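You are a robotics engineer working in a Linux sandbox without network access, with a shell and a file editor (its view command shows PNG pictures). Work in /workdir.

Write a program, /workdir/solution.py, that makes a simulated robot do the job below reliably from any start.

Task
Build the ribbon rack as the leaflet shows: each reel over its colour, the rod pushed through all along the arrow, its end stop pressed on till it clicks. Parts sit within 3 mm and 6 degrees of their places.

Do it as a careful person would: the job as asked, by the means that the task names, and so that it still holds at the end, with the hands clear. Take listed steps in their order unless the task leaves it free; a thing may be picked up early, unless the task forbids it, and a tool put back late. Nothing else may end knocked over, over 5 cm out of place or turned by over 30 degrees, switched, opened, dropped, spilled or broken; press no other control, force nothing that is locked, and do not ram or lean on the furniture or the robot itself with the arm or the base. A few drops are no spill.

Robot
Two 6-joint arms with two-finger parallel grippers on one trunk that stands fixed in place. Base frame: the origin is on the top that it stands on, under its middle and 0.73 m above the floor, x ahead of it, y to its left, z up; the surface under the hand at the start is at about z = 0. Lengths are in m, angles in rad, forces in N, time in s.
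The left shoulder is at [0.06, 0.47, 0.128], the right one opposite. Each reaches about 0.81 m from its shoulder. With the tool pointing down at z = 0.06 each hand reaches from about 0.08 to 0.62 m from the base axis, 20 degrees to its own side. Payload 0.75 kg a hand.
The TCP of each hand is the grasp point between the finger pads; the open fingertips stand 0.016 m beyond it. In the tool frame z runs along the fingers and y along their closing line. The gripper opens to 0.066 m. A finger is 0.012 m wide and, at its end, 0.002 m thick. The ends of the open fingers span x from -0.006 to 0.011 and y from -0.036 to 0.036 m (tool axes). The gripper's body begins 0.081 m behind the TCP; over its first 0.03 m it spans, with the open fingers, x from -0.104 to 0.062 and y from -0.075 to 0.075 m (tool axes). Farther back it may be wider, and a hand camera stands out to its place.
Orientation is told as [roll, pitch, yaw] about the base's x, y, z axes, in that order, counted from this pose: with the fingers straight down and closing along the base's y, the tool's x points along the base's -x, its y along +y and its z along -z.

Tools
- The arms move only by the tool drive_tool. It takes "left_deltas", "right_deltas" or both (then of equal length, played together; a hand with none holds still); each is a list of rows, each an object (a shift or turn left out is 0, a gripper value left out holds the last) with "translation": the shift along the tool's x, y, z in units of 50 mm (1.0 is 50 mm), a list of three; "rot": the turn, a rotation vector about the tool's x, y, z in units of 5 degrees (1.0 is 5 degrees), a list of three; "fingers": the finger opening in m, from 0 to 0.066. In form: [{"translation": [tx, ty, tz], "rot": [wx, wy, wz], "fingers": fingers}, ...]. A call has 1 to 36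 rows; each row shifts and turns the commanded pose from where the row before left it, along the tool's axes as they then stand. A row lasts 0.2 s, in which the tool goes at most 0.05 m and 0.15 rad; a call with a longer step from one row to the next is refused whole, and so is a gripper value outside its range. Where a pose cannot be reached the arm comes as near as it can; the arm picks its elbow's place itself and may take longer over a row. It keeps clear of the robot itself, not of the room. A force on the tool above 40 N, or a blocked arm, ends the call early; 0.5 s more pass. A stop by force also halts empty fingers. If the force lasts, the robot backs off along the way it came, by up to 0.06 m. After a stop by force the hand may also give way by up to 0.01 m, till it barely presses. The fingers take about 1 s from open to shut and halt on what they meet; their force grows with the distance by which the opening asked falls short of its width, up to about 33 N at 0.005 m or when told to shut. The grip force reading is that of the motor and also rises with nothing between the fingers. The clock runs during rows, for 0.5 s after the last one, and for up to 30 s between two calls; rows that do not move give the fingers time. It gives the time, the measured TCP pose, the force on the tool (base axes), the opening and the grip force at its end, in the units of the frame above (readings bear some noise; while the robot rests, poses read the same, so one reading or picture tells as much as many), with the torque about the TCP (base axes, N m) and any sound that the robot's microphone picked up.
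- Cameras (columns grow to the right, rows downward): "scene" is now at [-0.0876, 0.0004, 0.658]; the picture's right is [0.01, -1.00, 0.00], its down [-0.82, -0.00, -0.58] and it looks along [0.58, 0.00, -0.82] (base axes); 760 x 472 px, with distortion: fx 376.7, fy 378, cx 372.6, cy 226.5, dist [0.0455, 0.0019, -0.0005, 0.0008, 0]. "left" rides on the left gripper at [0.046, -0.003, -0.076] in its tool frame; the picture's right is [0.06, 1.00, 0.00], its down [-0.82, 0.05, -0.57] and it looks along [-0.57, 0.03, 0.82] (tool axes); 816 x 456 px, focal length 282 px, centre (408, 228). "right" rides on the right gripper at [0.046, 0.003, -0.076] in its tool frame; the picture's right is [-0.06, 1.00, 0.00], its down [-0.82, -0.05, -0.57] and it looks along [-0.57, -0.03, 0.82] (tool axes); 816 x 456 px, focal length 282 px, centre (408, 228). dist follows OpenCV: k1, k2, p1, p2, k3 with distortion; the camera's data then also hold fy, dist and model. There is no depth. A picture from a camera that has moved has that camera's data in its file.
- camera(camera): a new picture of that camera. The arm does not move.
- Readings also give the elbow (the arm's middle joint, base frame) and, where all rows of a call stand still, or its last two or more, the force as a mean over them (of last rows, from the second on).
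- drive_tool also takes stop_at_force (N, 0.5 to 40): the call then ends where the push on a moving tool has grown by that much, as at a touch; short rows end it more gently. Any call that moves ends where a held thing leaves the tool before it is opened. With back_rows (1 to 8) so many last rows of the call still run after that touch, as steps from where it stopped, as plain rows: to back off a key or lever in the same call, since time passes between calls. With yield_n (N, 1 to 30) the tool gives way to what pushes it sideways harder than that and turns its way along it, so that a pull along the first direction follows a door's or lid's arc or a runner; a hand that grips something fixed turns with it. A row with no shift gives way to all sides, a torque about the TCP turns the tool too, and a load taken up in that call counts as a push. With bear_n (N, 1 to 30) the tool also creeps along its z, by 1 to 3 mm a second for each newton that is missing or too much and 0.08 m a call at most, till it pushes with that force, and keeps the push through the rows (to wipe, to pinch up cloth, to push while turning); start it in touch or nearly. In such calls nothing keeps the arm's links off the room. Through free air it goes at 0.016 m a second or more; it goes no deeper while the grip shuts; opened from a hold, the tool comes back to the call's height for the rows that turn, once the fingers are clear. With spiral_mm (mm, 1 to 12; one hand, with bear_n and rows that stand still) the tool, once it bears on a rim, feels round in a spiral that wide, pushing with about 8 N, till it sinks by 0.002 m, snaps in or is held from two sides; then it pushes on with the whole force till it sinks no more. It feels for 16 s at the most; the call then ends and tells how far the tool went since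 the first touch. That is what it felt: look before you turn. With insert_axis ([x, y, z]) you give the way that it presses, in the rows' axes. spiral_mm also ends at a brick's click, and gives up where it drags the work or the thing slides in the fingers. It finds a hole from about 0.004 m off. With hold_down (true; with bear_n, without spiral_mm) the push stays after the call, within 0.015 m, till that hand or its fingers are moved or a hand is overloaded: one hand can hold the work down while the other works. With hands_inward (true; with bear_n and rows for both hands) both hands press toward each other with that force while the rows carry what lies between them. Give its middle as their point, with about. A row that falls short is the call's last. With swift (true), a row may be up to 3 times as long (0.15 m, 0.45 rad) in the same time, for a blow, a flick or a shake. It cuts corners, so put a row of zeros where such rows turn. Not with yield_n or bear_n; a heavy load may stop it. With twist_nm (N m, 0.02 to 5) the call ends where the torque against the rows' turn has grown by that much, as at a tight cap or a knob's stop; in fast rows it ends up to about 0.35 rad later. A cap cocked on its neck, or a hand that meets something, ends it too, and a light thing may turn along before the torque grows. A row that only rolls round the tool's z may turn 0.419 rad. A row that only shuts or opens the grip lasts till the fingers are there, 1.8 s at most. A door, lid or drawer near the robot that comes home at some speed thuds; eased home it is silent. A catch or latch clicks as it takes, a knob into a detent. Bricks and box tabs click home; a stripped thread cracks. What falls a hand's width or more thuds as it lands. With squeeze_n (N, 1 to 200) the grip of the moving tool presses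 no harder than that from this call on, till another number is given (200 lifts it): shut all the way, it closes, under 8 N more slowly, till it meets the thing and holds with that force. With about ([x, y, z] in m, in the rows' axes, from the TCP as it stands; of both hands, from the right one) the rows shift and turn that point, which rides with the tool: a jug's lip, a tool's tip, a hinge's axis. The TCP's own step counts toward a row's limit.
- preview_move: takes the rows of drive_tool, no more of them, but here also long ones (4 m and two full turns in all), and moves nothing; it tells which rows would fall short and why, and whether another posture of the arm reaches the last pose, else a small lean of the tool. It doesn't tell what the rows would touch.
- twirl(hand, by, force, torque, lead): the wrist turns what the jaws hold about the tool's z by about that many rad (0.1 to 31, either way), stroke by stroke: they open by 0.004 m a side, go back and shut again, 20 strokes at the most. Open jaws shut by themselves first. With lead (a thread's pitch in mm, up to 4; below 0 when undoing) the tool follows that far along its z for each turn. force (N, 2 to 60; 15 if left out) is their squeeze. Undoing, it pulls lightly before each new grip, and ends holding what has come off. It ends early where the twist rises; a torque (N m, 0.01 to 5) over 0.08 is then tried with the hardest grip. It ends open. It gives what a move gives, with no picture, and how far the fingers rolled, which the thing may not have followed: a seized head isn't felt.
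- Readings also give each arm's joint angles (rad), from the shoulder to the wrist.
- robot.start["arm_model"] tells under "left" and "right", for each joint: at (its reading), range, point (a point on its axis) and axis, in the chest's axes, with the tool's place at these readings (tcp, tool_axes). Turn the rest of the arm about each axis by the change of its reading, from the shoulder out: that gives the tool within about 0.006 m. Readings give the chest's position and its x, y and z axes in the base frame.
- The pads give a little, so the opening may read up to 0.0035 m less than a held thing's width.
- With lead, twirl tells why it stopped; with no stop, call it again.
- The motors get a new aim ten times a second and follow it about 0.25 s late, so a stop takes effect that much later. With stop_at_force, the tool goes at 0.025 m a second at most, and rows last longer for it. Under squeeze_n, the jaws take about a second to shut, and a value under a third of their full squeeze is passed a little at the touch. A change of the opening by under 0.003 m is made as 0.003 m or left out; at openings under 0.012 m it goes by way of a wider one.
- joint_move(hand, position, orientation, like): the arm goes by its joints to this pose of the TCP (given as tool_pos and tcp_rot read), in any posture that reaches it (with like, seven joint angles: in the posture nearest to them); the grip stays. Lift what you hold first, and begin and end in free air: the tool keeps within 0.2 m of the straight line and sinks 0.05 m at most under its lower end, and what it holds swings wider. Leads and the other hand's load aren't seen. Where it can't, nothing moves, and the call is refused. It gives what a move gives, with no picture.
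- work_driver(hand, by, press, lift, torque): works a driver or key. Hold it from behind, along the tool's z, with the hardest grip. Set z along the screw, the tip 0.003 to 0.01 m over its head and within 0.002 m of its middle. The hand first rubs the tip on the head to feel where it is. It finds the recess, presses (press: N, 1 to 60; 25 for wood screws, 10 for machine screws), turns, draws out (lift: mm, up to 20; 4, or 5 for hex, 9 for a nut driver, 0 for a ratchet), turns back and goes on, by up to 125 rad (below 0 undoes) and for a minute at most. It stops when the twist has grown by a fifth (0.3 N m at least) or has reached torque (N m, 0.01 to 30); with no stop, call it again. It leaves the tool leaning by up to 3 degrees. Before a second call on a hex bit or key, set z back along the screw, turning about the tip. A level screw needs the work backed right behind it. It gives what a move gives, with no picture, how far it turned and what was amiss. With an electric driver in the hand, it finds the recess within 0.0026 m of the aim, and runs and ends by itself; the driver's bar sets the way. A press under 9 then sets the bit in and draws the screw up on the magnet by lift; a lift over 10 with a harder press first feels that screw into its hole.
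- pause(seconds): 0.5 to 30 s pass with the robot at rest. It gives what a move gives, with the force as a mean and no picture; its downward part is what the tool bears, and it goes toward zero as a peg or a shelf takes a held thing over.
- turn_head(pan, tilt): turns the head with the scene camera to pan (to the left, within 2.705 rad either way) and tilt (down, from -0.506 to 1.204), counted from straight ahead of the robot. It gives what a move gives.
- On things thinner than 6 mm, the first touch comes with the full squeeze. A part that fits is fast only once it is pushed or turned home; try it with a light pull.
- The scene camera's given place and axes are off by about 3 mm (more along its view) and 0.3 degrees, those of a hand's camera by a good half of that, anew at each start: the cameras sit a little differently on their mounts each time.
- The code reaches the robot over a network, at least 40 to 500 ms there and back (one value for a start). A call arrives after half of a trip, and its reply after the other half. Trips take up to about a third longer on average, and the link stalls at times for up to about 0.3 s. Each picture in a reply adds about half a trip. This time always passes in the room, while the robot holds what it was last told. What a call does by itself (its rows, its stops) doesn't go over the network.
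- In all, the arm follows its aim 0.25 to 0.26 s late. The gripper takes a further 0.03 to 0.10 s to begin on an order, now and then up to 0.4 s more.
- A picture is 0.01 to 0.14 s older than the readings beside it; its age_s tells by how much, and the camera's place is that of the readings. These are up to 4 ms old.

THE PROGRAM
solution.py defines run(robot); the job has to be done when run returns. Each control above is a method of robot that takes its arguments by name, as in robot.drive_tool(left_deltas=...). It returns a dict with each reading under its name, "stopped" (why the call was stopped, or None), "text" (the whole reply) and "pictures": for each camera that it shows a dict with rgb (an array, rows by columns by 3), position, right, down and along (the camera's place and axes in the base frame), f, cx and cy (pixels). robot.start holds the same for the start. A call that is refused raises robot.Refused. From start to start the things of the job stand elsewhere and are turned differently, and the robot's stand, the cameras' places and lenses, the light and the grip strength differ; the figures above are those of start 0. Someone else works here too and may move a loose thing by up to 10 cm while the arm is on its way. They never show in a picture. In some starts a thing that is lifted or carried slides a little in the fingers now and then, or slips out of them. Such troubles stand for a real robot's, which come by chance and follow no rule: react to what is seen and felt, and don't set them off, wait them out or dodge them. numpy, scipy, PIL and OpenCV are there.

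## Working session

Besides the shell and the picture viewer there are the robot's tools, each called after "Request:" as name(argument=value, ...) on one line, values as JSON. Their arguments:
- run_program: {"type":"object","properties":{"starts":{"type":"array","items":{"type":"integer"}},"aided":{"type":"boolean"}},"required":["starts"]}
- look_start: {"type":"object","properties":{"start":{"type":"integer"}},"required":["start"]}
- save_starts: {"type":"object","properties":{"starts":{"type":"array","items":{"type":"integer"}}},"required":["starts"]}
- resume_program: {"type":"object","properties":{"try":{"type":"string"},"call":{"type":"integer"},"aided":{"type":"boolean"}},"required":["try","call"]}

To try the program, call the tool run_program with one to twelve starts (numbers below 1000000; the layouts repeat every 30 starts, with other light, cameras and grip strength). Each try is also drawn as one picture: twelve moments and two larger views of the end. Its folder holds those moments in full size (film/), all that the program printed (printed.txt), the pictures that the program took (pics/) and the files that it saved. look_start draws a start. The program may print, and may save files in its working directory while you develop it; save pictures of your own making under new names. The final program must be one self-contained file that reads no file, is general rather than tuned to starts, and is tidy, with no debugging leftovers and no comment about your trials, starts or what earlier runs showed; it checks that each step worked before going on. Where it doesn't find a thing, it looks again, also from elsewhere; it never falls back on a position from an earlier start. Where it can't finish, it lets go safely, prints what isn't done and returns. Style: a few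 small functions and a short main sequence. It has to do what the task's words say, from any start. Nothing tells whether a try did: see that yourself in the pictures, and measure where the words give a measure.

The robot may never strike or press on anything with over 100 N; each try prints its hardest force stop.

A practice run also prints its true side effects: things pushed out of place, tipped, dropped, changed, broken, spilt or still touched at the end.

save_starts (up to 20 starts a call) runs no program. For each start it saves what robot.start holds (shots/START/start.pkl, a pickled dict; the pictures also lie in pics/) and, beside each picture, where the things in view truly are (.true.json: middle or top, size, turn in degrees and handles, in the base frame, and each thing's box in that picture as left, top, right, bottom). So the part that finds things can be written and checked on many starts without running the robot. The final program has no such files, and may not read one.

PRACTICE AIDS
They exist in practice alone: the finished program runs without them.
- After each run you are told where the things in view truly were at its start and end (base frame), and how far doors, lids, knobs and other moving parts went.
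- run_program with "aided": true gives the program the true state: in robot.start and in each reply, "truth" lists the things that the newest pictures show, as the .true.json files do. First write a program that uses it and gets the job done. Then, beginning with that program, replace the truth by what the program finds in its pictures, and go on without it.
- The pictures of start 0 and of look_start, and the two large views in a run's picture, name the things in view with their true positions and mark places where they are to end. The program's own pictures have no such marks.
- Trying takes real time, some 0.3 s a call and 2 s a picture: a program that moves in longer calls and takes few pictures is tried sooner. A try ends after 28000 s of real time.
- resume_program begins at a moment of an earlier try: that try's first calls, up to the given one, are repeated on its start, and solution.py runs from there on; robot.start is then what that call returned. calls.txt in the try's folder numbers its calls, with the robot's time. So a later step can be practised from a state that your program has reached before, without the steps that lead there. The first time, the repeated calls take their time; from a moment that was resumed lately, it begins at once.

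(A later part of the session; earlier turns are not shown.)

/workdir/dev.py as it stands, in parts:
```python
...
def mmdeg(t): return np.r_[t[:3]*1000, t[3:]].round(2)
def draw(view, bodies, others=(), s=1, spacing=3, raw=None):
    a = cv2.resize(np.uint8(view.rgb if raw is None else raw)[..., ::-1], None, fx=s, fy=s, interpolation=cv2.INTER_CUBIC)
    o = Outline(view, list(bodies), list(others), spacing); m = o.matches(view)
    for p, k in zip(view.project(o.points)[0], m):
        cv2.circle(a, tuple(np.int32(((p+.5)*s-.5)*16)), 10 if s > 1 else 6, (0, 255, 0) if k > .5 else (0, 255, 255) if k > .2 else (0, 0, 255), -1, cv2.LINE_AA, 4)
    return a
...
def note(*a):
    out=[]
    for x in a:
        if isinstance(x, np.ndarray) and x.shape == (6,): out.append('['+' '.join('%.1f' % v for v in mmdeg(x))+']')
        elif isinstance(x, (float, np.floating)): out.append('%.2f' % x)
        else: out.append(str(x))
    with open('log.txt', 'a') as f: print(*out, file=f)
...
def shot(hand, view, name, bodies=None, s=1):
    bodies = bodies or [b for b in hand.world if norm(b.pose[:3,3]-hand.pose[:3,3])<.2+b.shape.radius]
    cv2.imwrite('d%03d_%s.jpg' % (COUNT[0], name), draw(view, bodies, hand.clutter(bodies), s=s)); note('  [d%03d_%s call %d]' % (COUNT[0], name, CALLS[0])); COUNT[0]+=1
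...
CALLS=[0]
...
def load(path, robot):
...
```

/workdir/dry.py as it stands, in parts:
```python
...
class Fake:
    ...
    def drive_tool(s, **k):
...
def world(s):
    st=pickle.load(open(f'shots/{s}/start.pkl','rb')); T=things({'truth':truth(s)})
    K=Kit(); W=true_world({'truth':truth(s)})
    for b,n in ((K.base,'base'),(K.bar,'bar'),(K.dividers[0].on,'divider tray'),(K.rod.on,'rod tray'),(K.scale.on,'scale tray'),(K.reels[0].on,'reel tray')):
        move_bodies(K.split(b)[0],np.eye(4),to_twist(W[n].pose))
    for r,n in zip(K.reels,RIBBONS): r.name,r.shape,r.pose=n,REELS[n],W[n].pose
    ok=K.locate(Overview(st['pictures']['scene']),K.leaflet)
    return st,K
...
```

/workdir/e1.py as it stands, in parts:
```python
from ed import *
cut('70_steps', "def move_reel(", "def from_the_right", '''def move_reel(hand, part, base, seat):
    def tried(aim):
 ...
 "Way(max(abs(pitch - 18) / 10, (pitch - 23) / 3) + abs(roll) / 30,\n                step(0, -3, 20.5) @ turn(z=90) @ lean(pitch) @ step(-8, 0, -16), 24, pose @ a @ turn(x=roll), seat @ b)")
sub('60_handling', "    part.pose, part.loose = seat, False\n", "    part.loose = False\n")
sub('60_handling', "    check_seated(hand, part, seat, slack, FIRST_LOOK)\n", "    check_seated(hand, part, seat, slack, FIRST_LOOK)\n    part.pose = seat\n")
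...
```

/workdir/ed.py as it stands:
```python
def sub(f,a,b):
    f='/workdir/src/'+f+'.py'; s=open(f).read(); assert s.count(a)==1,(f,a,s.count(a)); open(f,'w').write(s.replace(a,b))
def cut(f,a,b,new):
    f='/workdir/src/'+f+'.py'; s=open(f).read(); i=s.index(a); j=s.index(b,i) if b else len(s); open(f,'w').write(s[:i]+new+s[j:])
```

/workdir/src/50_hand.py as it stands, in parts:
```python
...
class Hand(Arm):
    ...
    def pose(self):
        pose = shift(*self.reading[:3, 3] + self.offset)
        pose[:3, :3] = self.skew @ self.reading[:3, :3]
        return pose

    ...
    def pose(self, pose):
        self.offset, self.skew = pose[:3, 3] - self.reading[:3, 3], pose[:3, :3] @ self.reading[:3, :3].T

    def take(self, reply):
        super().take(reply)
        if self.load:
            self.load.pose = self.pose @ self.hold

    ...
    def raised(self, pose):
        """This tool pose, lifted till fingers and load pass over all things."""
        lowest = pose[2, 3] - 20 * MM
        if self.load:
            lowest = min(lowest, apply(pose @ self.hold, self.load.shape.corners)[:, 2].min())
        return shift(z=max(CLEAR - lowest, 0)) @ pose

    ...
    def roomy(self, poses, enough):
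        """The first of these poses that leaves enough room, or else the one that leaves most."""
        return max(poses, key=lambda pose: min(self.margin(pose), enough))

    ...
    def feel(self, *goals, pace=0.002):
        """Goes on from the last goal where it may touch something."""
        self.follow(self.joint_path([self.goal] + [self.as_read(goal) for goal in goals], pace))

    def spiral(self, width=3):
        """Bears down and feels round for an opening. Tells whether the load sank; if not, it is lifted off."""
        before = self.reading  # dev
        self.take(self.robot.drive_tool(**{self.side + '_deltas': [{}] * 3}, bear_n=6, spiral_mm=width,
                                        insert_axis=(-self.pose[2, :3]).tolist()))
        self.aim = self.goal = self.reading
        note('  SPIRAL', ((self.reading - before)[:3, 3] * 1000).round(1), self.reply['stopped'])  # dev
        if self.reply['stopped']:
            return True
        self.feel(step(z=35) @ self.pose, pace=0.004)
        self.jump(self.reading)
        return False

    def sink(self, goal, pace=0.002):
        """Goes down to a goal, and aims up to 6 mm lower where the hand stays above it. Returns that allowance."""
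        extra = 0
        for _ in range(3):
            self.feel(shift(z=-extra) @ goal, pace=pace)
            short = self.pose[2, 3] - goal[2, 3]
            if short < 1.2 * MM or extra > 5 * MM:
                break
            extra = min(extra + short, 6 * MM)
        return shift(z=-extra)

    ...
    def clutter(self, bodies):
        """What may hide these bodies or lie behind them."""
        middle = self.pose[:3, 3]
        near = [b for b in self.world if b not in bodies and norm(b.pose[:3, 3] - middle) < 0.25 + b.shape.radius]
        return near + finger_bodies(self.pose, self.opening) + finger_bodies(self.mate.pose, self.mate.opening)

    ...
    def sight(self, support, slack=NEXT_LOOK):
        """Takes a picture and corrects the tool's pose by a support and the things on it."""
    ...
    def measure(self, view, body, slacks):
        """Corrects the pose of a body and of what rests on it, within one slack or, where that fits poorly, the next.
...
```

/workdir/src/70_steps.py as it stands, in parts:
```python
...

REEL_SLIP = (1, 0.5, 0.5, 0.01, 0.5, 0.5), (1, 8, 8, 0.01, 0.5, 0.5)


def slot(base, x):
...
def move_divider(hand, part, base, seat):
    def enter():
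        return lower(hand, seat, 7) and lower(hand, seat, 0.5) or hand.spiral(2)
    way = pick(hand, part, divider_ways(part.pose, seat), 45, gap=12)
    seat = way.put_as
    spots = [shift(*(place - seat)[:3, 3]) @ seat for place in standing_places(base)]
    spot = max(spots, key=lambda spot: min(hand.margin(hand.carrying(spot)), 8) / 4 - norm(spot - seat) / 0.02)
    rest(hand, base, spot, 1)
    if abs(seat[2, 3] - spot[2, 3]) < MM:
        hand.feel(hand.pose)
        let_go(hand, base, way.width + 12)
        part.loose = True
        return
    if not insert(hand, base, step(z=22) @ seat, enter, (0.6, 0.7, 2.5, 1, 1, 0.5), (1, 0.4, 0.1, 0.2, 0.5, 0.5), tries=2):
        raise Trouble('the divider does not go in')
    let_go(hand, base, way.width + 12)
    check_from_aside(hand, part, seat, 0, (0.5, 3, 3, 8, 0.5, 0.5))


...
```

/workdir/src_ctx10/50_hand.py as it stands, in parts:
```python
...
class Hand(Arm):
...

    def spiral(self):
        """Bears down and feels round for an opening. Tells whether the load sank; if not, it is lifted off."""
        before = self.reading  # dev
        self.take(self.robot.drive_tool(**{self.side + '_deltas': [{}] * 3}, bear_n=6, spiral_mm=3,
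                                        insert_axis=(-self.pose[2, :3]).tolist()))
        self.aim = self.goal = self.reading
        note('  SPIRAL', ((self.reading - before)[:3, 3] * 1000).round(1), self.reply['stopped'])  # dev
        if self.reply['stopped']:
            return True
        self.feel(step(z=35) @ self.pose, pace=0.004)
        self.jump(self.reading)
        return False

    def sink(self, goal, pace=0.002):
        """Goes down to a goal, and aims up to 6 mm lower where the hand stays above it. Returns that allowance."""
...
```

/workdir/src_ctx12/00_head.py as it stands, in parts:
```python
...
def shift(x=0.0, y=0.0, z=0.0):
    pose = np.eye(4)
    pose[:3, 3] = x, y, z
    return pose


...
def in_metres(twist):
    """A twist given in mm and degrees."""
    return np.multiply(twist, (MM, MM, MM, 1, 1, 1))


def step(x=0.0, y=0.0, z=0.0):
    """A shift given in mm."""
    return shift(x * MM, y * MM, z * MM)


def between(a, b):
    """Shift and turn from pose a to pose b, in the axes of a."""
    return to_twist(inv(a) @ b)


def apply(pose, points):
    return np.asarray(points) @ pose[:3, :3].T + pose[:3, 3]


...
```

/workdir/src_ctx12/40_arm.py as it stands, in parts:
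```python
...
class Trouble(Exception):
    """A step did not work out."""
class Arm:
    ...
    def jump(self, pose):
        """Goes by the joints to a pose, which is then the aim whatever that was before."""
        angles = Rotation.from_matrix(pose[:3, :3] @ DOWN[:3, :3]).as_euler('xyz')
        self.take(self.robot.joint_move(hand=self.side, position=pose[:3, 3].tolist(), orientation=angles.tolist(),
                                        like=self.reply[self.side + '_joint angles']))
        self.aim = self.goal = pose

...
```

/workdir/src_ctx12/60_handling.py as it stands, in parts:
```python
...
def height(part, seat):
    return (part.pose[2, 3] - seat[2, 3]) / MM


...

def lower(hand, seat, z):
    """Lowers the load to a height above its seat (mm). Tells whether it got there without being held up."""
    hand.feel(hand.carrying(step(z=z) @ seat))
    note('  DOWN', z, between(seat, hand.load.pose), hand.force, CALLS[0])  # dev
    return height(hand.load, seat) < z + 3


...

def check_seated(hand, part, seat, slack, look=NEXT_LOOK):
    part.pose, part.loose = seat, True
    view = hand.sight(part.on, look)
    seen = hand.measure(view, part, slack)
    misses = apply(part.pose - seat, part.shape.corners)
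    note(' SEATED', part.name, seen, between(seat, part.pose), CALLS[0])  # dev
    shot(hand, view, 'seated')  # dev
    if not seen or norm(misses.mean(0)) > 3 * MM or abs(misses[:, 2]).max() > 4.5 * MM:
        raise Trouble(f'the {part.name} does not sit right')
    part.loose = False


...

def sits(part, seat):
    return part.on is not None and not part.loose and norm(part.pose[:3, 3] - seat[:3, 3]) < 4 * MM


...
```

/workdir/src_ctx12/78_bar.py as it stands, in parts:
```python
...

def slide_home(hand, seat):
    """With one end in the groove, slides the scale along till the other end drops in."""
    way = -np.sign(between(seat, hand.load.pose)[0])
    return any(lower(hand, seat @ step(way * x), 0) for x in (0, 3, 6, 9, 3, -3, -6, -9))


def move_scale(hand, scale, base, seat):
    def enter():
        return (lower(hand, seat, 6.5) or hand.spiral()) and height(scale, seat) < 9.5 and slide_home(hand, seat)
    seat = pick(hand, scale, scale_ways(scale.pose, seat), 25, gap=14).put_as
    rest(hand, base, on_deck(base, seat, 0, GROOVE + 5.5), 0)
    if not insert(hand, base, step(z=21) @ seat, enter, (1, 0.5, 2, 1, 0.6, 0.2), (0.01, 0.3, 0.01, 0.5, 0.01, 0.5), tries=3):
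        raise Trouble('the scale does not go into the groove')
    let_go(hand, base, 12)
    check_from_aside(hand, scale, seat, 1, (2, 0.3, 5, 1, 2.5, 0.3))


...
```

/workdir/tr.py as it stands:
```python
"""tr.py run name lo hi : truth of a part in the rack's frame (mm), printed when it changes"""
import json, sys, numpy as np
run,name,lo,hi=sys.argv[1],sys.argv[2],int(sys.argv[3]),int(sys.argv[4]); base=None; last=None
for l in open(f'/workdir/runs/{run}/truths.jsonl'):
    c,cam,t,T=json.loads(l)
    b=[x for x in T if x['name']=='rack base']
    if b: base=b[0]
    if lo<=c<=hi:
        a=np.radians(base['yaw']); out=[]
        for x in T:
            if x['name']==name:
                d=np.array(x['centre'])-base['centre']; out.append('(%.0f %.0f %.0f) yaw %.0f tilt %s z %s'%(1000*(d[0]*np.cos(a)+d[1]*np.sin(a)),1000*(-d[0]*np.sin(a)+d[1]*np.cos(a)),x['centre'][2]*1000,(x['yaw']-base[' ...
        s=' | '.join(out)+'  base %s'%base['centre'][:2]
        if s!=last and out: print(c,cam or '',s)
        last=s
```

View /workdir/v/a.png

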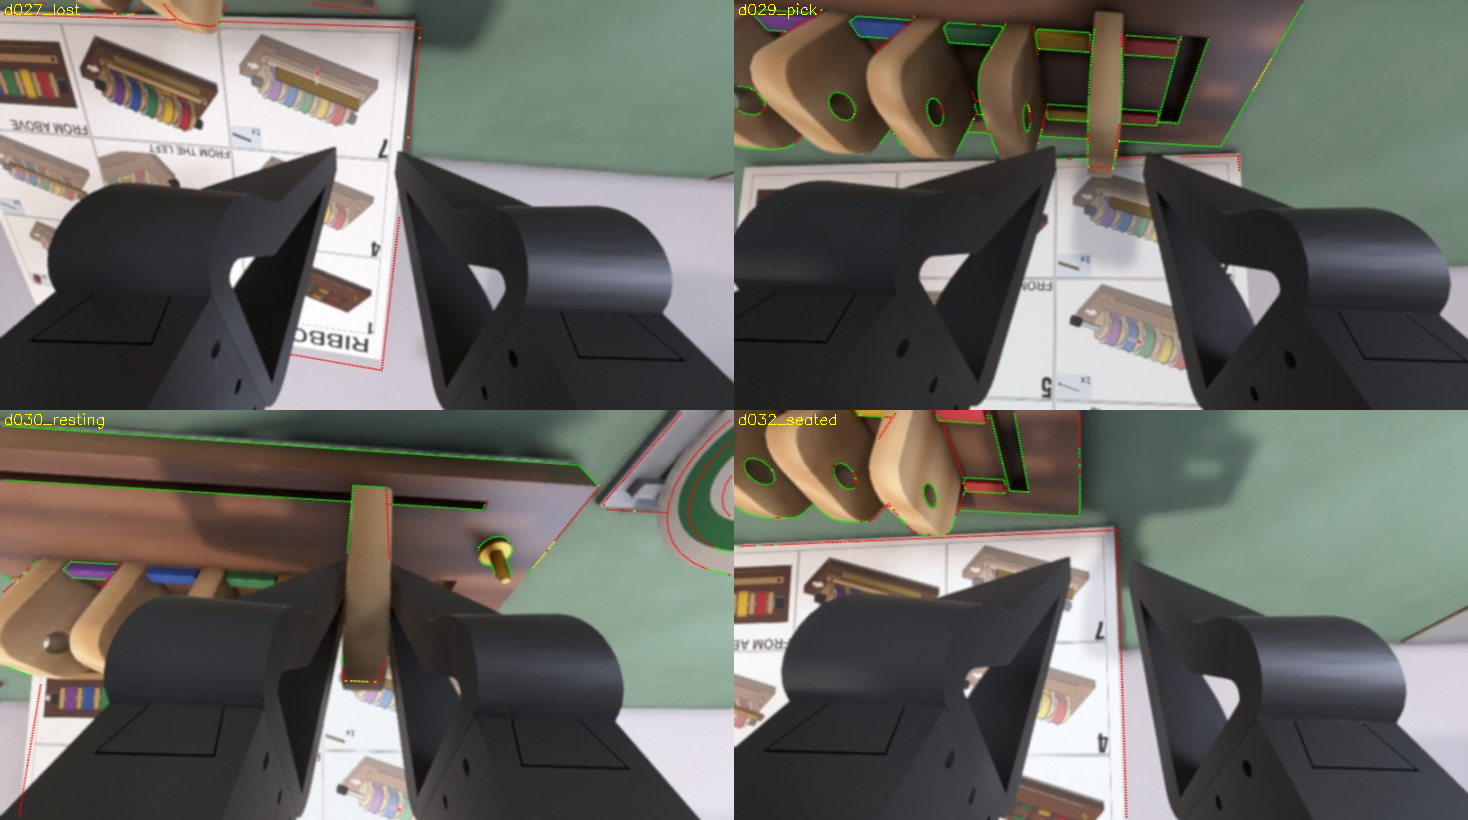

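```bash
cd /workdir; for s in 99 100 101 106 107; do echo == $s; python3 tq.py 061_start$s scale | awk '/SAVED scale after/{f=1} f' | cut -c1-170; done
```

```text
== 99
SAVED scale after call 780 time 1270.90
 WAY right 16.00 0.00 2.74 3 [62.0, 28.0, 95.0, 4.0, 53.0, -47.0] [55.0, 46.0, 64.0, 2.0, 66.0, -24.0] 
  DOWN -7 [0.8 -2.1 0.3 -0.2 -0.3 -0.1] [ 2.8  1.6 15.5] 802    T(-0 -41 37) yaw 1 tilt 2
  THEN resting [2.3 -2.0 -0.0 -0.1 0.0 0.0] 803    T(-0 -41 37) yaw 1 tilt 2
 START scale 0 [-0.5 -0.2 -0.8 -0.1 0.0 0.1] 814    T(2 -47 46) yaw 1 tilt 2
  DOWN 6.50 [1.2 -0.8 11.7 0.1 -0.1 -0.0] [ 1.5  3.3 10.1] 815    T(-0 -46 37) yaw 1 tilt 1
   STOPPED 816 stopped in row 3 (right hand): it sank and bears again, or is held from two sides; the commanded pose is now the measured one 
  SPIRAL [ -1.3   0.  -13. ] stopped in row 3 (right hand): it sank and bears again, or is held from two sides; the commanded pose is now the measured one 
  DOWN 0 [1.8 1.4 2.4 0.0 -0.6 -0.3] [-2.8 -5.5 -5.1] 817    T(-1 -48 29) yaw 0 tilt 1
 SEATED scale True [-0.0 -0.0 3.1 0.1 -0.2 -0.0] 822    T(-0 -47 25) yaw 0 tilt 0
TROUBLE scale the scale does not sit right 
SAVED scale trouble1 after call 822 time 1360.10
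 WAY right 16.00 0.00 2.90 3 [55.0, 45.0, 64.0, 2.0, 66.0, -24.0] [55.0, 46.0, 64.0, 2.0, 66.0, -24.0] 
  DOWN -7 [3.0 0.1 2.8 -0.2 -0.7 0.0] [ 1.4  1.3 16.9] 850    T(-2 -41 37) yaw 0 tilt 0
  THEN resting [2.5 -0.8 0.0 0.5 0.0 0.0] 851    T(-2 -41 37) yaw 0 tilt 0
 START scale 0 [-0.1 -0.5 -1.1 -0.1 0.0 0.1] 858    T(-0 -46 45) yaw 0 tilt 1
  DOWN 6.50 [0.0 0.4 8.5 0.1 -0.2 -0.3] [-0.8 -0.4  4.2] 859    T(-0 -47 34) yaw 0 tilt 2
  DOWN 0 [-0.3 0.3 5.4 0.3 -0.2 -0.4] [ 1.   1.1 15.6] 860    T(-0 -47 31) yaw 0 tilt 3
  DOWN 0 [2.8 0.3 5.6 0.0 -0.6 -0.2] [ 7.6 11.7  1. ] 861    T(-0 -47 31) yaw 0 tilt 3
  DOWN 0 [4.3 1.0 4.0 0.0 -0.6 -0.1] [ 9.4 14.  -0.5] 862    T(1 -48 29) yaw 1 tilt 2
  DOWN 0 [7.2 1.0 5.2 -0.1 -1.1 0.0] [12.1 18.1 -3.3] 863    T(2 -48 30) yaw 1 tilt 3
  DOWN 0 [1.3 1.1 0.3 -0.1 -0.2 0.1] [-6.4 -9.3 -1. ] 864    T(1 -48 26) yaw 1 tilt 1
 SEATED scale True [-0.0 0.0 -0.3 -0.0 0.3 0.0] 869    T(1 -48 25) yaw 0 tilt 0
== 100
SAVED scale after call 633 time 1076.70
 WAY right 15.17 0.83 2.74 3 [76.0, 27.0, 98.0, 6.0, 41.0, -19.0] [64.0, 46.0, 64.0, 1.0, 55.0, -4.0] 
  DOWN -7 [1.3 -0.5 0.3 -0.2 -0.3 -0.2] [-0.5 -1.   6.9] 653    T(-1 -43 37) yaw 0 tilt 2
  THEN resting [1.8 0.6 0.0 -0.2 0.0 -0.2] 654    T(-1 -43 37) yaw 0 tilt 2
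 START scale 0 [0.4 0.2 1.1 0.1 -0.1 0.0] 665    T(1 -49 47) yaw 0 tilt 2
  DOWN 6.50 [1.2 -0.4 9.5 -0.0 -0.3 -0.1] [0.7 2.9 3.8] 666    T(1 -48 34) yaw 0 tilt 2
  DOWN 0 [1.9 -0.5 3.6 -0.0 -0.4 -0.0] [0.8 2.1 3.9] 667    T(0 -48 28) yaw 0 tilt 3
  DOWN 0 [3.9 -0.5 7.8 -0.2 -1.2 -0.1] [ 8.3 18.5 -5.8] 668    T(1 -48 32) yaw 0 tilt 3
  DOWN 0 [6.6 -0.4 10.1 -0.3 -1.6 -0.0] [ 9.  19.2 -3.5] 669    T(1 -49 34) yaw 0 tilt 4
  DOWN 0 [8.6 -0.2 12.9 -0.3 -2.2 -0.0] [ 9.9 20.9 -2.8] 670    T(1 -49 37) yaw 0 tilt 5
  DOWN 0 [3.2 -0.4 3.2 -0.4 -1.0 0.1] [-2.7 -7.1  0.7] 671    T(1 -49 27) yaw 0 tilt 3
  DOWN 0 [-1.1 -0.7 0.6 -0.3 -0.0 0.1] [ -7.5 -15.8   2.6] 672    T(-1 -49 25) yaw 0 tilt 2
 SEATED scale True [-0.0 -0.0 1.5 0.1 0.1 0.0] 677    T(-1 -48 25) yaw 0 tilt 0
== 101
SAVED scale after call 923 time 1906.20
 WAY right 16.00 0.00 2.74 3 [67.0, 37.0, 81.0, -1.0, 57.0, 8.0] [54.0, 51.0, 54.0, 3.0, 70.0, -31.0] 
  DOWN -7 [2.2 -2.0 0.6 -0.5 -0.5 0.2] [ 3.7  4.3 14.2] 941    T(-2 -41 37) yaw 0 tilt 2
  THEN resting [2.7 -2.1 0.0 -0.5 -0.0 0.1] 942    T(-2 -41 37) yaw 0 tilt 2
 START scale 0 [0.4 0.2 -1.2 0.2 0.3 -0.2] 953    T(0 -49 45) yaw -1 tilt 3
  DOWN 6.50 [0.2 -0.2 7.0 0.5 -0.0 -0.2] [1.1 2.3 2.7] 954    T(0 -48 32) yaw 0 tilt 2
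  DOWN 0 [0.0 -0.3 0.3 0.3 -0.1 -0.2] [2.  2.4 2.8] 955    T(1 -48 25) yaw 0 tilt 2
 SEATED scale True [0.0 -0.0 5.0 0.2 -0.5 -0.0] 960    T(1 -48 25) yaw 0 tilt 0
TROUBLE scale the scale does not sit right 
SAVED scale trouble1 after call 960 time 1973.40
 WAY right 16.00 0.00 2.74 3 [54.0, 51.0, 54.0, 3.0, 71.0, -31.0] [54.0, 51.0, 54.0, 3.0, 70.0, -31.0] 
  DOWN -7 [1.1 -0.9 3.7 -0.0 -0.2 0.1] [ 2.6  2.9 17.4] 987    T(2 -42 37) yaw 0 tilt 1
  THEN resting [1.5 -1.5 -0.0 0.1 -0.0 0.4] 988    T(2 -42 37) yaw 0 tilt 1
 START scale 0 [-0.7 -0.6 -0.3 -0.1 0.2 0.1] 999    T(3 -48 46) yaw 0 tilt 3
  DOWN 6.50 [0.5 -0.2 8.8 -0.2 -0.1 0.1] [0.3 2.8 4.9] 1000    T(2 -48 34) yaw 0 tilt 3
  DOWN 0 [1.4 -0.4 6.1 -0.2 -0.3 0.0] [ 2.1  4.5 12.6] 1001    T(2 -48 31) yaw 0 tilt 4
  DOWN 0 [4.2 -0.4 6.3 -0.1 -0.7 -0.1] [ 8.4 14.2 -0.3] 1002    T(2 -48 31) yaw 0 tilt 4
  DOWN 0 [3.6 -0.4 6.4 -0.1 -0.7 0.1] [ 8.4 14.4  0.1] 1003    T(5 -49 31) yaw 0 tilt 4
  DOWN 0 [4.4 -0.1 6.6 -0.2 -0.8 0.0] [ 8.2 14.3  1.2] 1004    T(8 -48 31) yaw 0 tilt 4
  DOWN 0 [2.0 -0.5 6.1 -0.2 -0.8 -0.1] [ -7.8 -12.5   6.5] 1005    T(4 -48 31) yaw 0 tilt 4
  DOWN 0 [0.3 -0.6 0.2 -0.0 -0.3 -0.2] [ -8.3 -11.7   0.4] 1006    T(-1 -48 25) yaw 0 tilt 2
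 SEATED scale True [0.0 0.0 -0.9 -0.0 -0.1 -0.0] 1011    T(-1 -48 25) yaw 0 tilt 4
== 106
SAVED scale after call 762 time 1413.30
 WAY right 16.00 0.00 2.74 3 [77.0, 37.0, 81.0, -2.0, 58.0, 23.0] [58.0, 40.0, 74.0, 2.0, 61.0, -19.0] 
  DOWN -7 [-0.1 -1.4 0.1 -0.1 -0.5 -0.3] [ 1.  -1.2 12.6] 783    T(0 -43 37) yaw 0 tilt 2
  THEN resting [0.0 -0.1 -0.0 0.4 -0.0 -0.5] 784    T(0 -43 37) yaw 0 tilt 2
 START scale 0 [-0.4 0.2 0.8 0.0 -0.2 0.1] 791    T(1 -49 47) yaw 1 tilt 3
  DOWN 6.50 [0.4 -1.0 7.2 0.2 0.1 0.0] [1.1 2.4 3.9] 792    T(-0 -49 33) yaw 1 tilt 3
  DOWN 0 [-0.3 -0.7 1.4 0.2 0.1 0.0] [1.4 1.9 2.5] 793    T(1 -48 27) yaw 0 tilt 3
 SEATED scale True [-0.0 -0.0 3.2 0.1 -2.4 -0.1] 798    T(0 -47 25) yaw 0 tilt 0
TROUBLE scale the scale does not sit right 
SAVED scale trouble1 after call 798 time 1470.50
 WAY right 16.00 0.00 2.91 3 [58.0, 39.0, 76.0, 3.0, 59.0, -20.0] [58.0, 41.0, 73.0, 2.0, 62.0, -19.0] 
  DOWN -7 [2.6 -0.2 2.5 -0.3 -0.6 0.4] [-0.8 -1.3 18.3] 831    T(-2 -44 37) yaw 1 tilt 1
  THEN resting [2.8 0.5 -0.0 0.2 0.0 0.2] 832    T(-2 -44 37) yaw 1 tilt 1
 START scale 0 [-0.7 -0.4 0.4 -0.1 -0.1 0.2] 841    T(1 -48 47) yaw 1 tilt 2
  DOWN 6.50 [-0.3 -0.2 6.8 0.3 -0.2 -0.1] [0.7 2.3 2.3] 842    T(1 -48 32) yaw 0 tilt 2
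  DOWN 0 [-0.5 -0.4 0.3 0.3 -0.0 -0.1] [0.2 0.4 4.1] 843    T(1 -48 25) yaw 0 tilt 2
 SEATED scale True [0.0 -0.0 1.5 0.1 -0.0 -0.0] 848    T(1 -48 25) yaw 0 tilt 0
== 107
SAVED scale after call 880 time 1639.60
 WAY right 16.00 0.00 2.74 3 [69.0, 41.0, 74.0, -3.0, 69.0, 143.0] [59.0, 45.0, 66.0, -3.0, 73.0, 143.0] 
  DOWN -7 [-0.1 1.0 0.8 0.4 0.3 0.0] [ 2.9  4.1 14. ] 899    T(-0 -42 37) yaw 0 tilt 1
  THEN resting [0.0 0.9 0.0 0.0 -0.0 -0.0] 900    T(-0 -42 37) yaw 0 tilt 1
 START scale 0 [-0.7 0.2 0.2 -0.0 0.1 -0.0] 915    T(-1 -48 46) yaw 0 tilt 2
  DOWN 6.50 [0.2 0.9 6.3 -0.0 -0.4 -0.1] [0.2 1.6 2.9] 916    T(0 -47 32) yaw 0 tilt 2
  DOWN 0 [-0.1 0.8 0.8 -0.0 -0.4 -0.1] [1.4 1.7 3.3] 917    T(-1 -47 26) yaw 0 tilt 2
 SEATED scale True [-0.0 0.0 2.4 -0.1 -0.1 0.0] 922    T(-1 -47 25) yaw 0 tilt 0
```

```bash
cd /workdir; python3 - <<'E'
from ed import *
sub('60_handling','''def lower(hand, seat, z):
    """Lowers the load to a height above its seat (mm). Tells whether it got there without being held up."""''','''def lower(hand, seat, z, spare=3):
    """Lowers the load to a height above its seat (mm). Tells whether it got there without being held up."""''')
sub('60_handling','return height(hand.load, seat) < z + 3','return height(hand.load, seat) < z + spare')
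cut('60_handling','def check_seated','def sits','''def check_seated(hand, part, seat, slack, spare=4.5, look=NEXT_LOOK):
    """Looks whether all corners of a part lie within so many mm of their places."""
    part.pose, part.loose = seat, True
    view = hand.sight(part.on, look)
    seen = hand.measure(view, part, slack)
    note(' SEATED', part.name, seen, between(seat, part.pose), abs(apply(part.pose - seat, part.shape.corners)).max() * 1000, CALLS[0])  # dev
    shot(hand, view, 'seated')  # dev
    if not seen or abs(apply(part.pose - seat, part.shape.corners)).max() > spare * MM:
        raise Trouble(f'the {part.name} does not sit right')
    part.loose = False


def check_from_aside(hand, part, seat, axis, slack, spare=4.5):
    """Steps back, and aside along an axis of the rack, to look at a part's face, where its height and tilt show."""
    back = shift(*-0.07 * hand.pose[:2, 2]) @ hand.pose
    lookouts = [hand.raised(shift(*part.on.pose[:3, axis] * far) @ back) for far in (-0.09, -0.06, 0.09, 0.06)]
    hand.fly(hand.roomy(lookouts, 5))
    check_seated(hand, part, seat, slack, spare, FIRST_LOOK)
    part.pose = seat


''')
sub('70_steps','''        return lower(hand, seat, 7) and lower(hand, seat, 0.5) or hand.spiral(2)
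''','''        return any(lower(hand, aim, 7) and lower(hand, aim, 0.5) for aim in (seat @ step(*nudge) for nudge in NUDGES))
''')
sub('70_steps','(1, 0.4, 0.1, 0.2, 0.5, 0.5), tries=2)','(1, 0.4, 0.1, 0.2, 0.5, 0.5), tries=3)')
sub('70_steps','''(1, 8, 8, 0.01, 0.5, 0.5)
''','''(1, 8, 8, 0.01, 0.5, 0.5)
NUDGES = (0, 0), (0, 2), (0, -2), (2, 0), (-2, 0)
''')
cut('50_hand','    def spiral','    def sink','''    def spiral(self):
        """Bears down and feels round for an opening. Tells whether the load sank; if not, it is lifted off."""
        before = self.reading
        self.take(self.robot.drive_tool(**{self.side + '_deltas': [{}] * 3}, bear_n=6, spiral_mm=3,
                                        insert_axis=(-self.pose[2, :3]).tolist()))
        self.aim = self.goal = self.reading
        note('  SPIRAL', ((self.reading - before)[:3, 3] * 1000).round(1), self.reply['stopped'])  # dev
        if self.reply['stopped'] or before[2, 3] - self.reading[2, 3] > 5 * MM:
            return True
        self.feel(step(z=35) @ self.pose, pace=0.004)
        self.jump(self.reading)
        return False

''')
cut('78_bar','def slide_home','def move_scale','''def slide_home(hand, seat):
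    """With one end in the groove, slides the scale to and fro till the other end drops in."""
    return any(lower(hand, seat @ step(x), -1, 5) for x in (0, 2.5, -2.5, 5, -5, 8, -8))


''')
sub('78_bar','(2, 0.3, 5, 1, 2.5, 0.3))','(2, 0.3, 5, 1, 2.5, 0.3), spare=9)')
E
cat t46.py; grep -n "ALONG\|along\|TRIAL\|TROUBLE\|measure . *rod\|measure left rod\|measure right rod" runs/061_start107/log.txt | cut -c1-170 | head -40; ls runs/061_start107/*.view | head -30
```

```text
from dev import *
import dev
dev.note=lambda *a: None
dev.shot=lambda *a,**k: None
L=float(sys.argv[1])
TIPS=Shape([disc(0, -125.5, L, 4.9, UNKNOWN, sides=16), disc(0, L, 118, 4.9, STEEL, sides=16), disc(0, 118, 125.5, 4.9, STEEL, upper=1.8, sides=16)])
ims=[]
for f in sorted(glob.glob('runs/05[678]*/along*.view')):
    hand,view=pickle.load(open(f,'rb')); view.rgb=np.float32(view.rgb); base=hand.world.base; rod=hand.load
    if rod_depth(base,rod)>-5: continue
    hand.picture=lambda: view
    run=f.split('/')[1]; c=int(f.split('along')[1][:-5]); T=None
    for l in open(f'runs/{run}/truths.jsonl'):
        if l.startswith('[%d,'%c): T=json.loads(l)[3]
    before=hand.pose
    bodies=[b for b in hand.world if b.on is base and not b.loose]; copies=[Body(b.name,b.shape,b.pose) for b in bodies]
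    pivot=hand.pose.copy(); pivot[:3,:3]=base.pose[:3,:3]
    share,count,twist=fit(view,copies,hand.clutter(bodies),pivot,in_metres((12,6,6,1,1.5,1.5)))
    hand.pose=inv(pivot@from_twist(twist)@inv(pivot))@hand.pose; hand.place_view(view)
    hand.hold=inv(hand.way.grip); hand.place_view(view)
    tip=Body('tip',TIPS,rod.pose); piv=rod.pose@shift(*inv(hand.hold)[:3,3])
    s2,c2,t2=fit(view,[tip],hand.clutter([rod]),piv,in_metres((.01,.01,.01,.01,3,.4)))
    rod.pose=tip.pose
    print(f[5:], 'base %.2f %d'%(share,count), mmdeg(twist)[:3], 'tip %.2f %d'%(s2,c2), mmdeg(t2)[4:], 'at', mmdeg(between(threaded(base,0,0,0)@step(TIP), rod.pose@step(TIP)))[:3])
    a=draw(view,bodies+[tip],hand.clutter(bodies+[rod]),s=3,spacing=2)
    p=view.project(apply(rod.pose,[(0.1255,0,0)]))[0][0].astype(int)*3
    a=np.pad(a,((300,300),(0,0),(0,0)))[p[1]+300-190:p[1]+300+170,p[0]-115:p[0]+115].copy(); cv2.putText(a,run[-2:]+' %d'%c,(3,14),0,.5,(0,255,255),1); ims.append(a)
mont(ims,8)
629:  measure right rod 0.85 162 [-0.1 0.1 -0.1 -0.0 -0.5 -0.2]
641:  measure right rod 0.96 14 [-0.0 -0.0 -0.0 0.0 0.9 -0.1]
642:  [d066_along call 620]
643: ALONG [-39.9 2.2 -11.3 -0.1 1.9 0.9] [271.6  17.8  48.8] 620
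645:  measure right rod 0.96 14 [-0.0 -0.0 0.0 -0.0 0.0 -0.0]
646:  [d067_along call 622]
647: ALONG [-30.0 0.4 -10.7 -0.3 0.5 0.5] [261.8  18.6  46.3] 622
648: TRIAL -24 -24.04 [ 4.6 -0.6 -3.9] 623
649: TRIAL -20 -19.35 [ 8.5  0.6 -2.7] 624
650: TRIAL -16 -15.21 [10.1 -0.3 -3.6] 625
651: TRIAL -12 -10.83 [11.  -0.5 -3.8] 626
652: TRIAL -8 -7.17 [ 7.6  0.  -2.1] 627
653: TRIAL -4 -2.69 [ 4.6 -0.5 -2.2] 628
654: TRIAL 0 1.60 [ 7.7  0.3 -2.7] 629
655: TRIAL 4 3.57 [ 2.3 -0.5 -3.5] 630
656: TRIAL 8 4.23 [-1.1 -3.  -2.9] 631
657: TRIAL 12 5.02 [-6.2 -5.2 -0.9] 632
660:  measure right rod 0.09 14 [-0.0 0.0 -0.0 -0.0 1.4 0.0]
661:  [d068_along call 635]
662: ALONG [-8.2 0.8 -5.2 -0.2 0.7 0.5] [239.9  18.2  52.2] 635
664:  measure right rod 0.09 12 [-0.0 0.0 -0.0 -0.0 1.5 0.0]
665:  [d069_along call 637]
666: ALONG [-10.4 11.5 -3.1 -0.5 0.9 0.4] [242.2   7.3  54.8] 637
668:  measure right rod 0.11 12 [-0.0 0.0 -0.0 -0.0 1.4 0.0]
669:  [d070_along call 639]
670: ALONG [-10.5 -12.8 -4.0 -0.5 1.1 0.3] [242.3  31.3  54.3] 639
671:TROUBLE threading the rod the first hole is not found
680:  measure right rod 0.97 13 [-0.0 0.0 -0.0 0.0 1.3 0.6]
681:  [d072_along call 652]
682: ALONG [-45.4 1.4 -4.3 -0.4 1.9 1.2] [277.1  19.2  55.7] 652
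684:  measure right rod 0.96 14 [-0.0 0.0 0.0 0.0 -0.0 0.1]
685:  [d073_along call 654]
686: ALONG [-29.4 -0.2 -8.1 -0.6 0.2 0.8] [261.2  19.9  48.3] 654
687: TRIAL -24 -23.77 [ 9.1 -0.6 -4.3] 655
688: TRIAL -20 -18.91 [ 8.6  0.3 -3.2] 656
689: TRIAL -16 -15.66 [10.4  0.1 -2.8] 657
690: TRIAL -12 -12.18 [ 8.1 -0.1 -3.7] 658
691: TRIAL -8 -6.67 [ 9.3  0.5 -2.5] 659
692: TRIAL -4 -3.07 [ 9.  -0.5 -2.8] 660
693: TRIAL 0 0.75 [ 9.8  0.  -3.6] 661
runs/061_start107/along620.view
runs/061_start107/along622.view
runs/061_start107/along635.view
runs/061_start107/along637.view
runs/061_start107/along639.view
runs/061_start107/along652.view
runs/061_start107/along654.view
runs/061_start107/along667.view
runs/061_start107/along669.view
runs/061_start107/square114.view
runs/061_start107/square148.view
runs/061_start107/square175.view
runs/061_start107/square211.view
runs/061_start107/square238.view
runs/061_start107/square25.view
runs/061_start107/square273.view
runs/061_start107/square306.view
runs/061_start107/square52.view
runs/061_start107/square860.view
runs/061_start107/square89.view
runs/061_start107/square900.view
```

```bash
cd /workdir; R=runs/061_start107; ls $R/*along*.jpg; python3 mont.py $R/d067_along.jpg $R/d068_along.jpg $R/d069_along.jpg $R/d070_along.jpg -c 2 -s 2 -k 230 20 600 280 -o v/a.png
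```

```text
runs/061_start107/d066_along.jpg
runs/061_start107/d067_along.jpg
runs/061_start107/d068_along.jpg
runs/061_start107/d069_along.jpg
runs/061_start107/d070_along.jpg
runs/061_start107/d072_along.jpg
runs/061_start107/d073_along.jpg
runs/061_start107/d074_along.jpg
runs/061_start107/d075_along.jpg
```

View /workdir/v/a.png

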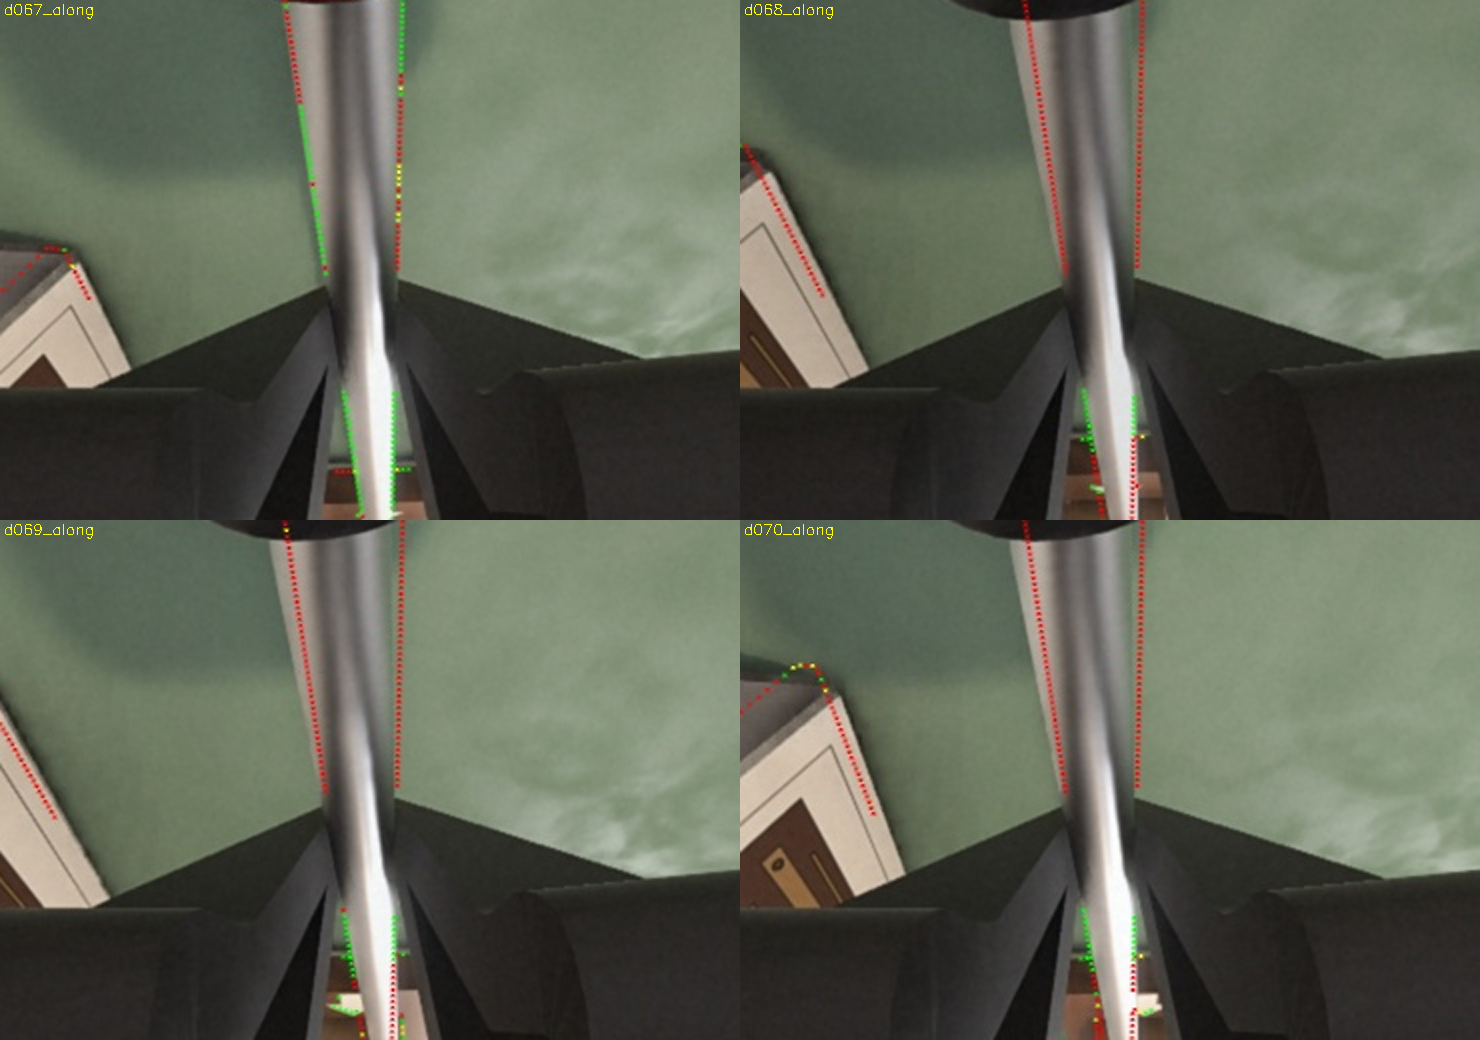

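```bash
cd /workdir; python3 tr.py 061_start107 'reel rod' 619 680 | cut -c1-120 | head -50; for s in 99 100 101 106; do echo $s; grep -A12 "TRIAL -4 " runs/061_start$s/log.txt | grep "TRIAL\|measure .* rod" | cut -c1-100; done
```

```text
619  (272 19 50) yaw -96 tilt 92 z [0.031, 0.069]  base [0.363, -0.056]
621  (262 19 48) yaw -93 tilt 91 z [0.032, 0.064]  base [0.363, -0.056]
623  (256 18 49) yaw -94 tilt 91 z [0.033, 0.066]  base [0.363, -0.056]
624  (251 20 50) yaw -94 tilt 92 z [0.033, 0.067]  base [0.363, -0.056]
625  (248 19 51) yaw -95 tilt 92 z [0.034, 0.069]  base [0.363, -0.056]
626  (243 19 50) yaw -95 tilt 92 z [0.033, 0.068]  base [0.363, -0.056]
627  (240 18 51) yaw -95 tilt 92 z [0.034, 0.069]  base [0.363, -0.056]
628  (235 18 51) yaw -95 tilt 92 z [0.034, 0.069]  base [0.363, -0.056]
629  (231 18 51) yaw -95 tilt 92 z [0.034, 0.069]  base [0.363, -0.056]
630  (229 18 52) yaw -95 tilt 92 z [0.034, 0.069]  base [0.363, -0.056]
631  (229 18 52) yaw -96 tilt 92 z [0.034, 0.07]  base [0.363, -0.056]
632  (228 20 53) yaw -97 tilt 93 z [0.034, 0.073]  base [0.363, -0.056]
633 left (228 20 54) yaw -97 tilt 93 z [0.034, 0.073]  base [0.363, -0.056]
634  (240 17 53) yaw -98 tilt 93 z [0.034, 0.073]  base [0.363, -0.056]
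636  (243 6 56) yaw -98 tilt 93 z [0.036, 0.076]  base [0.363, -0.056]
638  (244 31 55) yaw -99 tilt 93 z [0.035, 0.076]  base [0.363, -0.056]
640  (244 31 56) yaw -99 tilt 93 z [0.035, 0.076]  base [0.363, -0.056]
642  (244 32 56) yaw -99 tilt 93 z [0.035, 0.076]  base [0.363, -0.056]
645  (245 32 73) yaw -98 tilt 93 z [0.053, 0.093]  base [0.363, -0.056]
646  (298 -108 259) yaw -97 tilt 92 z [0.24, 0.277]  base [0.363, -0.056]
648  (283 18 82) yaw -93 tilt 91 z [0.066, 0.098]  base [0.363, -0.056]
649  (282 18 80) yaw -93 tilt 91 z [0.064, 0.095]  base [0.363, -0.056]
651  (278 19 57) yaw -97 tilt 92 z [0.039, 0.076]  base [0.363, -0.056]
652 right (278 19 57) yaw -97 tilt 93 z [0.038, 0.076]  base [0.363, -0.056]
653  (261 19 51) yaw -94 tilt 91 z [0.034, 0.067]  base [0.363, -0.056]
655  (256 19 52) yaw -95 tilt 92 z [0.035, 0.069]  base [0.363, -0.056]
656  (251 19 53) yaw -95 tilt 92 z [0.036, 0.07]  base [0.363, -0.056]
657  (248 19 53) yaw -96 tilt 92 z [0.036, 0.071]  base [0.363, -0.056]
658  (245 18 53) yaw -96 tilt 92 z [0.036, 0.071]  base [0.363, -0.056]
659  (239 19 53) yaw -96 tilt 92 z [0.036, 0.071]  base [0.363, -0.056]
660  (236 18 53) yaw -96 tilt 92 z [0.036, 0.071]  base [0.363, -0.056]
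661  (232 18 53) yaw -96 tilt 92 z [0.035, 0.071]  base [0.363, -0.056]
662  (229 19 54) yaw -96 tilt 92 z [0.036, 0.071]  base [0.363, -0.056]
663  (228 19 54) yaw -96 tilt 92 z [0.036, 0.071]  base [0.363, -0.056]
665 left (228 19 54) yaw -96 tilt 92 z [0.036, 0.072]  base [0.363, -0.056]
666  (240 18 57) yaw -100 tilt 93 z [0.038, 0.076]  base [0.363, -0.056]
668  (237 17 56) yaw -99 tilt 92 z [0.037, 0.075]  base [0.363, -0.056]
670  (236 15 70) yaw -96 tilt 92 z [0.052, 0.088]  base [0.363, -0.056]
671  (234 19 65) yaw -95 tilt 91 z [0.048, 0.081]  base [0.363, -0.056]
672  (239 15 65) yaw -99 tilt 92 z [0.046, 0.084]  base [0.363, -0.056]
673  (235 18 62) yaw -98 tilt 92 z [0.044, 0.08]  base [0.363, -0.056]
674  (239 13 62) yaw -99 tilt 93 z [0.043, 0.081]  base [0.363, -0.056]
675  (235 17 61) yaw -100 tilt 93 z [0.042, 0.08]  base [0.363, -0.056]
676  (223 18 60) yaw -99 tilt 92 z [0.042, 0.078]  base [0.363, -0.056]
677 left (223 18 60) yaw -98 tilt 92 z [0.042, 0.078]  base [0.363, -0.056]
678  (218 18 60) yaw -97 tilt 92 z [0.043, 0.078]  base [0.363, -0.056]
679 left (218 19 60) yaw -97 tilt 92 z [0.043, 0.078]  base [0.363, -0.056]
680  (212 18 60) yaw -97 tilt 92 z [0.042, 0.077]  base [0.363, -0.056]
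99
 TRIAL -4 -3.69 [-7.  -2.2 -0.5] 568
 TRIAL 0 0.31 [-6.2 -2.5  0.7] 569
 TRIAL 4 4.58 [-7.8 -3.2 -0.4] 570
 TRIAL 8 5.89 [-8.1 -5.2 -0.1] 571
 TRIAL 12 6.47 [-8.3 -7.3  0.5] 572
  measure right rod 0.66 17 [0.0 0.0 0.0 0.0 -0.6 0.4]
  measure right rod 0.95 17 [-0.0 0.0 0.0 -0.0 -0.0 0.2]
100
 TRIAL -4 -5.99 [-5.3 -4.2  1.1] 416
 TRIAL 0 -1.92 [-4.6 -4.8  1.2] 417
 TRIAL 4 1.92 [-4.9 -4.6  0.6] 418
 TRIAL 8 6.45 [-4.3 -5.7 -0.5] 419
 TRIAL 12 7.56 [-5.3 -9.7 -0.6] 420
 TRIAL 16 8.32 [ -8.9 -14.4  -1.5] 421
  measure right rod 0.99 19 [-0.0 0.0 0.0 -0.0 -1.4 0.3]
  measure right rod 1.00 19 [-0.0 -0.0 0.0 0.0 0.0 -0.0]
101
 TRIAL -4 -4.12 [-8.  -2.4  0.1] 720
 TRIAL 0 -1.16 [-7.2 -1.7  0.4] 721
 TRIAL 4 2.29 [-7.  -2.1  0.4] 722
 TRIAL 8 5.45 [-6.6 -1.8 -0.3] 723
 TRIAL 12 7.99 [-8.2 -3.4  0.7] 724
 TRIAL 16 8.48 [-8.3 -6.2  1.5] 725
  measure right rod 0.97 14 [0.0 0.0 0.0 -0.0 -0.2 0.4]
  measure right rod 0.98 14 [-0.0 0.0 0.0 -0.0 -0.1 0.1]
106
 TRIAL -4 -2.75 [-5.8 -2.   0.2] 565
 TRIAL 0 0.79 [-6.2 -0.8  0.1] 566
 TRIAL 4 3.51 [-7.  -5.   0.2] 567
 TRIAL 8 4.46 [-7.9 -8.1  0.4] 568
 TRIAL 12 5.10 [ -8.3 -10.1   0.7] 569
  measure right rod 0.98 14 [-0.0 0.0 0.0 0.0 -1.1 0.1]
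  measure right rod 0.99 15 [-0.0 -0.0 0.0 -0.0 -0.2 -0.0]
```

```bash
cd /workdir; cat tr.py; cat > t51.py <<'E'
from dev import *
import dev
dev.note=lambda *a: None
ims=[]
for c in (622,635,654,667):
    hand,view=pickle.load(open(f'runs/061_start107/along{c}.view','rb')); view.rgb=np.float32(view.rgb); base=hand.world.base; rod=hand.load
    print(c,'hold',mmdeg(between(inv(hand.way.grip),hand.hold)), hand.opening)
    for l in open(f'runs/061_start107/truths.jsonl'):
        if l.startswith('[%d,'%(c-1)): print([t for t in json.loads(l)[3] if t['name']=='reel rod'])
    piv=rod.pose@shift(*inv(hand.hold)[:3,3])
    s2,c2,t2=fit(view,[rod],hand.clutter([rod]),piv,in_metres((4,.3,4,.01,4,.6)))
    print(s2,c2,mmdeg(t2))
    ims.append(draw(view,[rod],hand.clutter([rod]),s=2,spacing=3)[:800,600:1000])
cv2.imwrite('v/a.png',np.hstack(ims))
E
python3 t51.py
```

```text
"""tr.py run name lo hi : truth of a part in the rack's frame (mm), printed when it changes"""
import json, sys, numpy as np
run,name,lo,hi=sys.argv[1],sys.argv[2],int(sys.argv[3]),int(sys.argv[4]); base=None; last=None
for l in open(f'/workdir/runs/{run}/truths.jsonl'):
    c,cam,t,T=json.loads(l)
    b=[x for x in T if x['name']=='rack base']
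    if b: base=b[0]
    if lo<=c<=hi:
        a=np.radians(base['yaw']); out=[]
        for x in T:
            if x['name']==name:
                d=np.array(x['centre'])-base['centre']; out.append('(%.0f %.0f %.0f) yaw %.0f tilt %s z %s'%(1000*(d[0]*np.cos(a)+d[1]*np.sin(a)),1000*(-d[0]*np.sin(a)+d[1]*np.cos(a)),x['centre'][2]*1000,(x['yaw']-base['yaw']+180)%360-180,x.get('tilt'),x.get('foot_top_z')))
        s=' | '.join(out)+'  base %s'%base['centre'][:2]
        if s!=last and out: print(c,cam or '',s)
        last=s
622 hold [-0.27 -0.06 -0.41 -0.    1.02 -0.08] 0.0086
[{'name': 'reel rod', 'centre': [0.414, -0.314, 0.048], 'size': [0.022, 0.022, 0.251], 'yaw': -176.0, 'tilt': 91, 'foot_top_z': [0.032, 0.064]}]
0.800360509566022 198 [ 0.83 -0.29 -0.67 -0.   -0.26  0.1 ]
635 hold [-3.36 -0.06 -0.36 -0.    1.02 -0.08] 0.0086
[{'name': 'reel rod', 'centre': [0.409, -0.292, 0.053], 'size': [0.022, 0.022, 0.251], 'yaw': 179.0, 'tilt': 93, 'foot_top_z': [0.034, 0.073]}]
0.7877602932632578 196 [ 2.19 -0.16  1.62 -0.    1.78  1.11]
654 hold [-3.52  0.5  -1.35  0.01  2.34  0.66] 0.0086
[{'name': 'reel rod', 'centre': [0.414, -0.313, 0.051], 'size': [0.022, 0.022, 0.251], 'yaw': -177.0, 'tilt': 91, 'foot_top_z': [0.034, 0.067]}]
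0.7980536702018098 197 [ 2.44 -0.2   1.4  -0.    0.63  0.07]
667 hold [-8.1   0.79 -1.26  0.02  2.48  1.17] 0.0086
[{'name': 'reel rod', 'centre': [0.41, -0.292, 0.057], 'size': [0.022, 0.022, 0.251], 'yaw': 177.0, 'tilt': 93, 'foot_top_z': [0.038, 0.076]}]
0.7272535668697896 157 [-0.68 -0.51  0.23 -0.    0.18  0.54]
```

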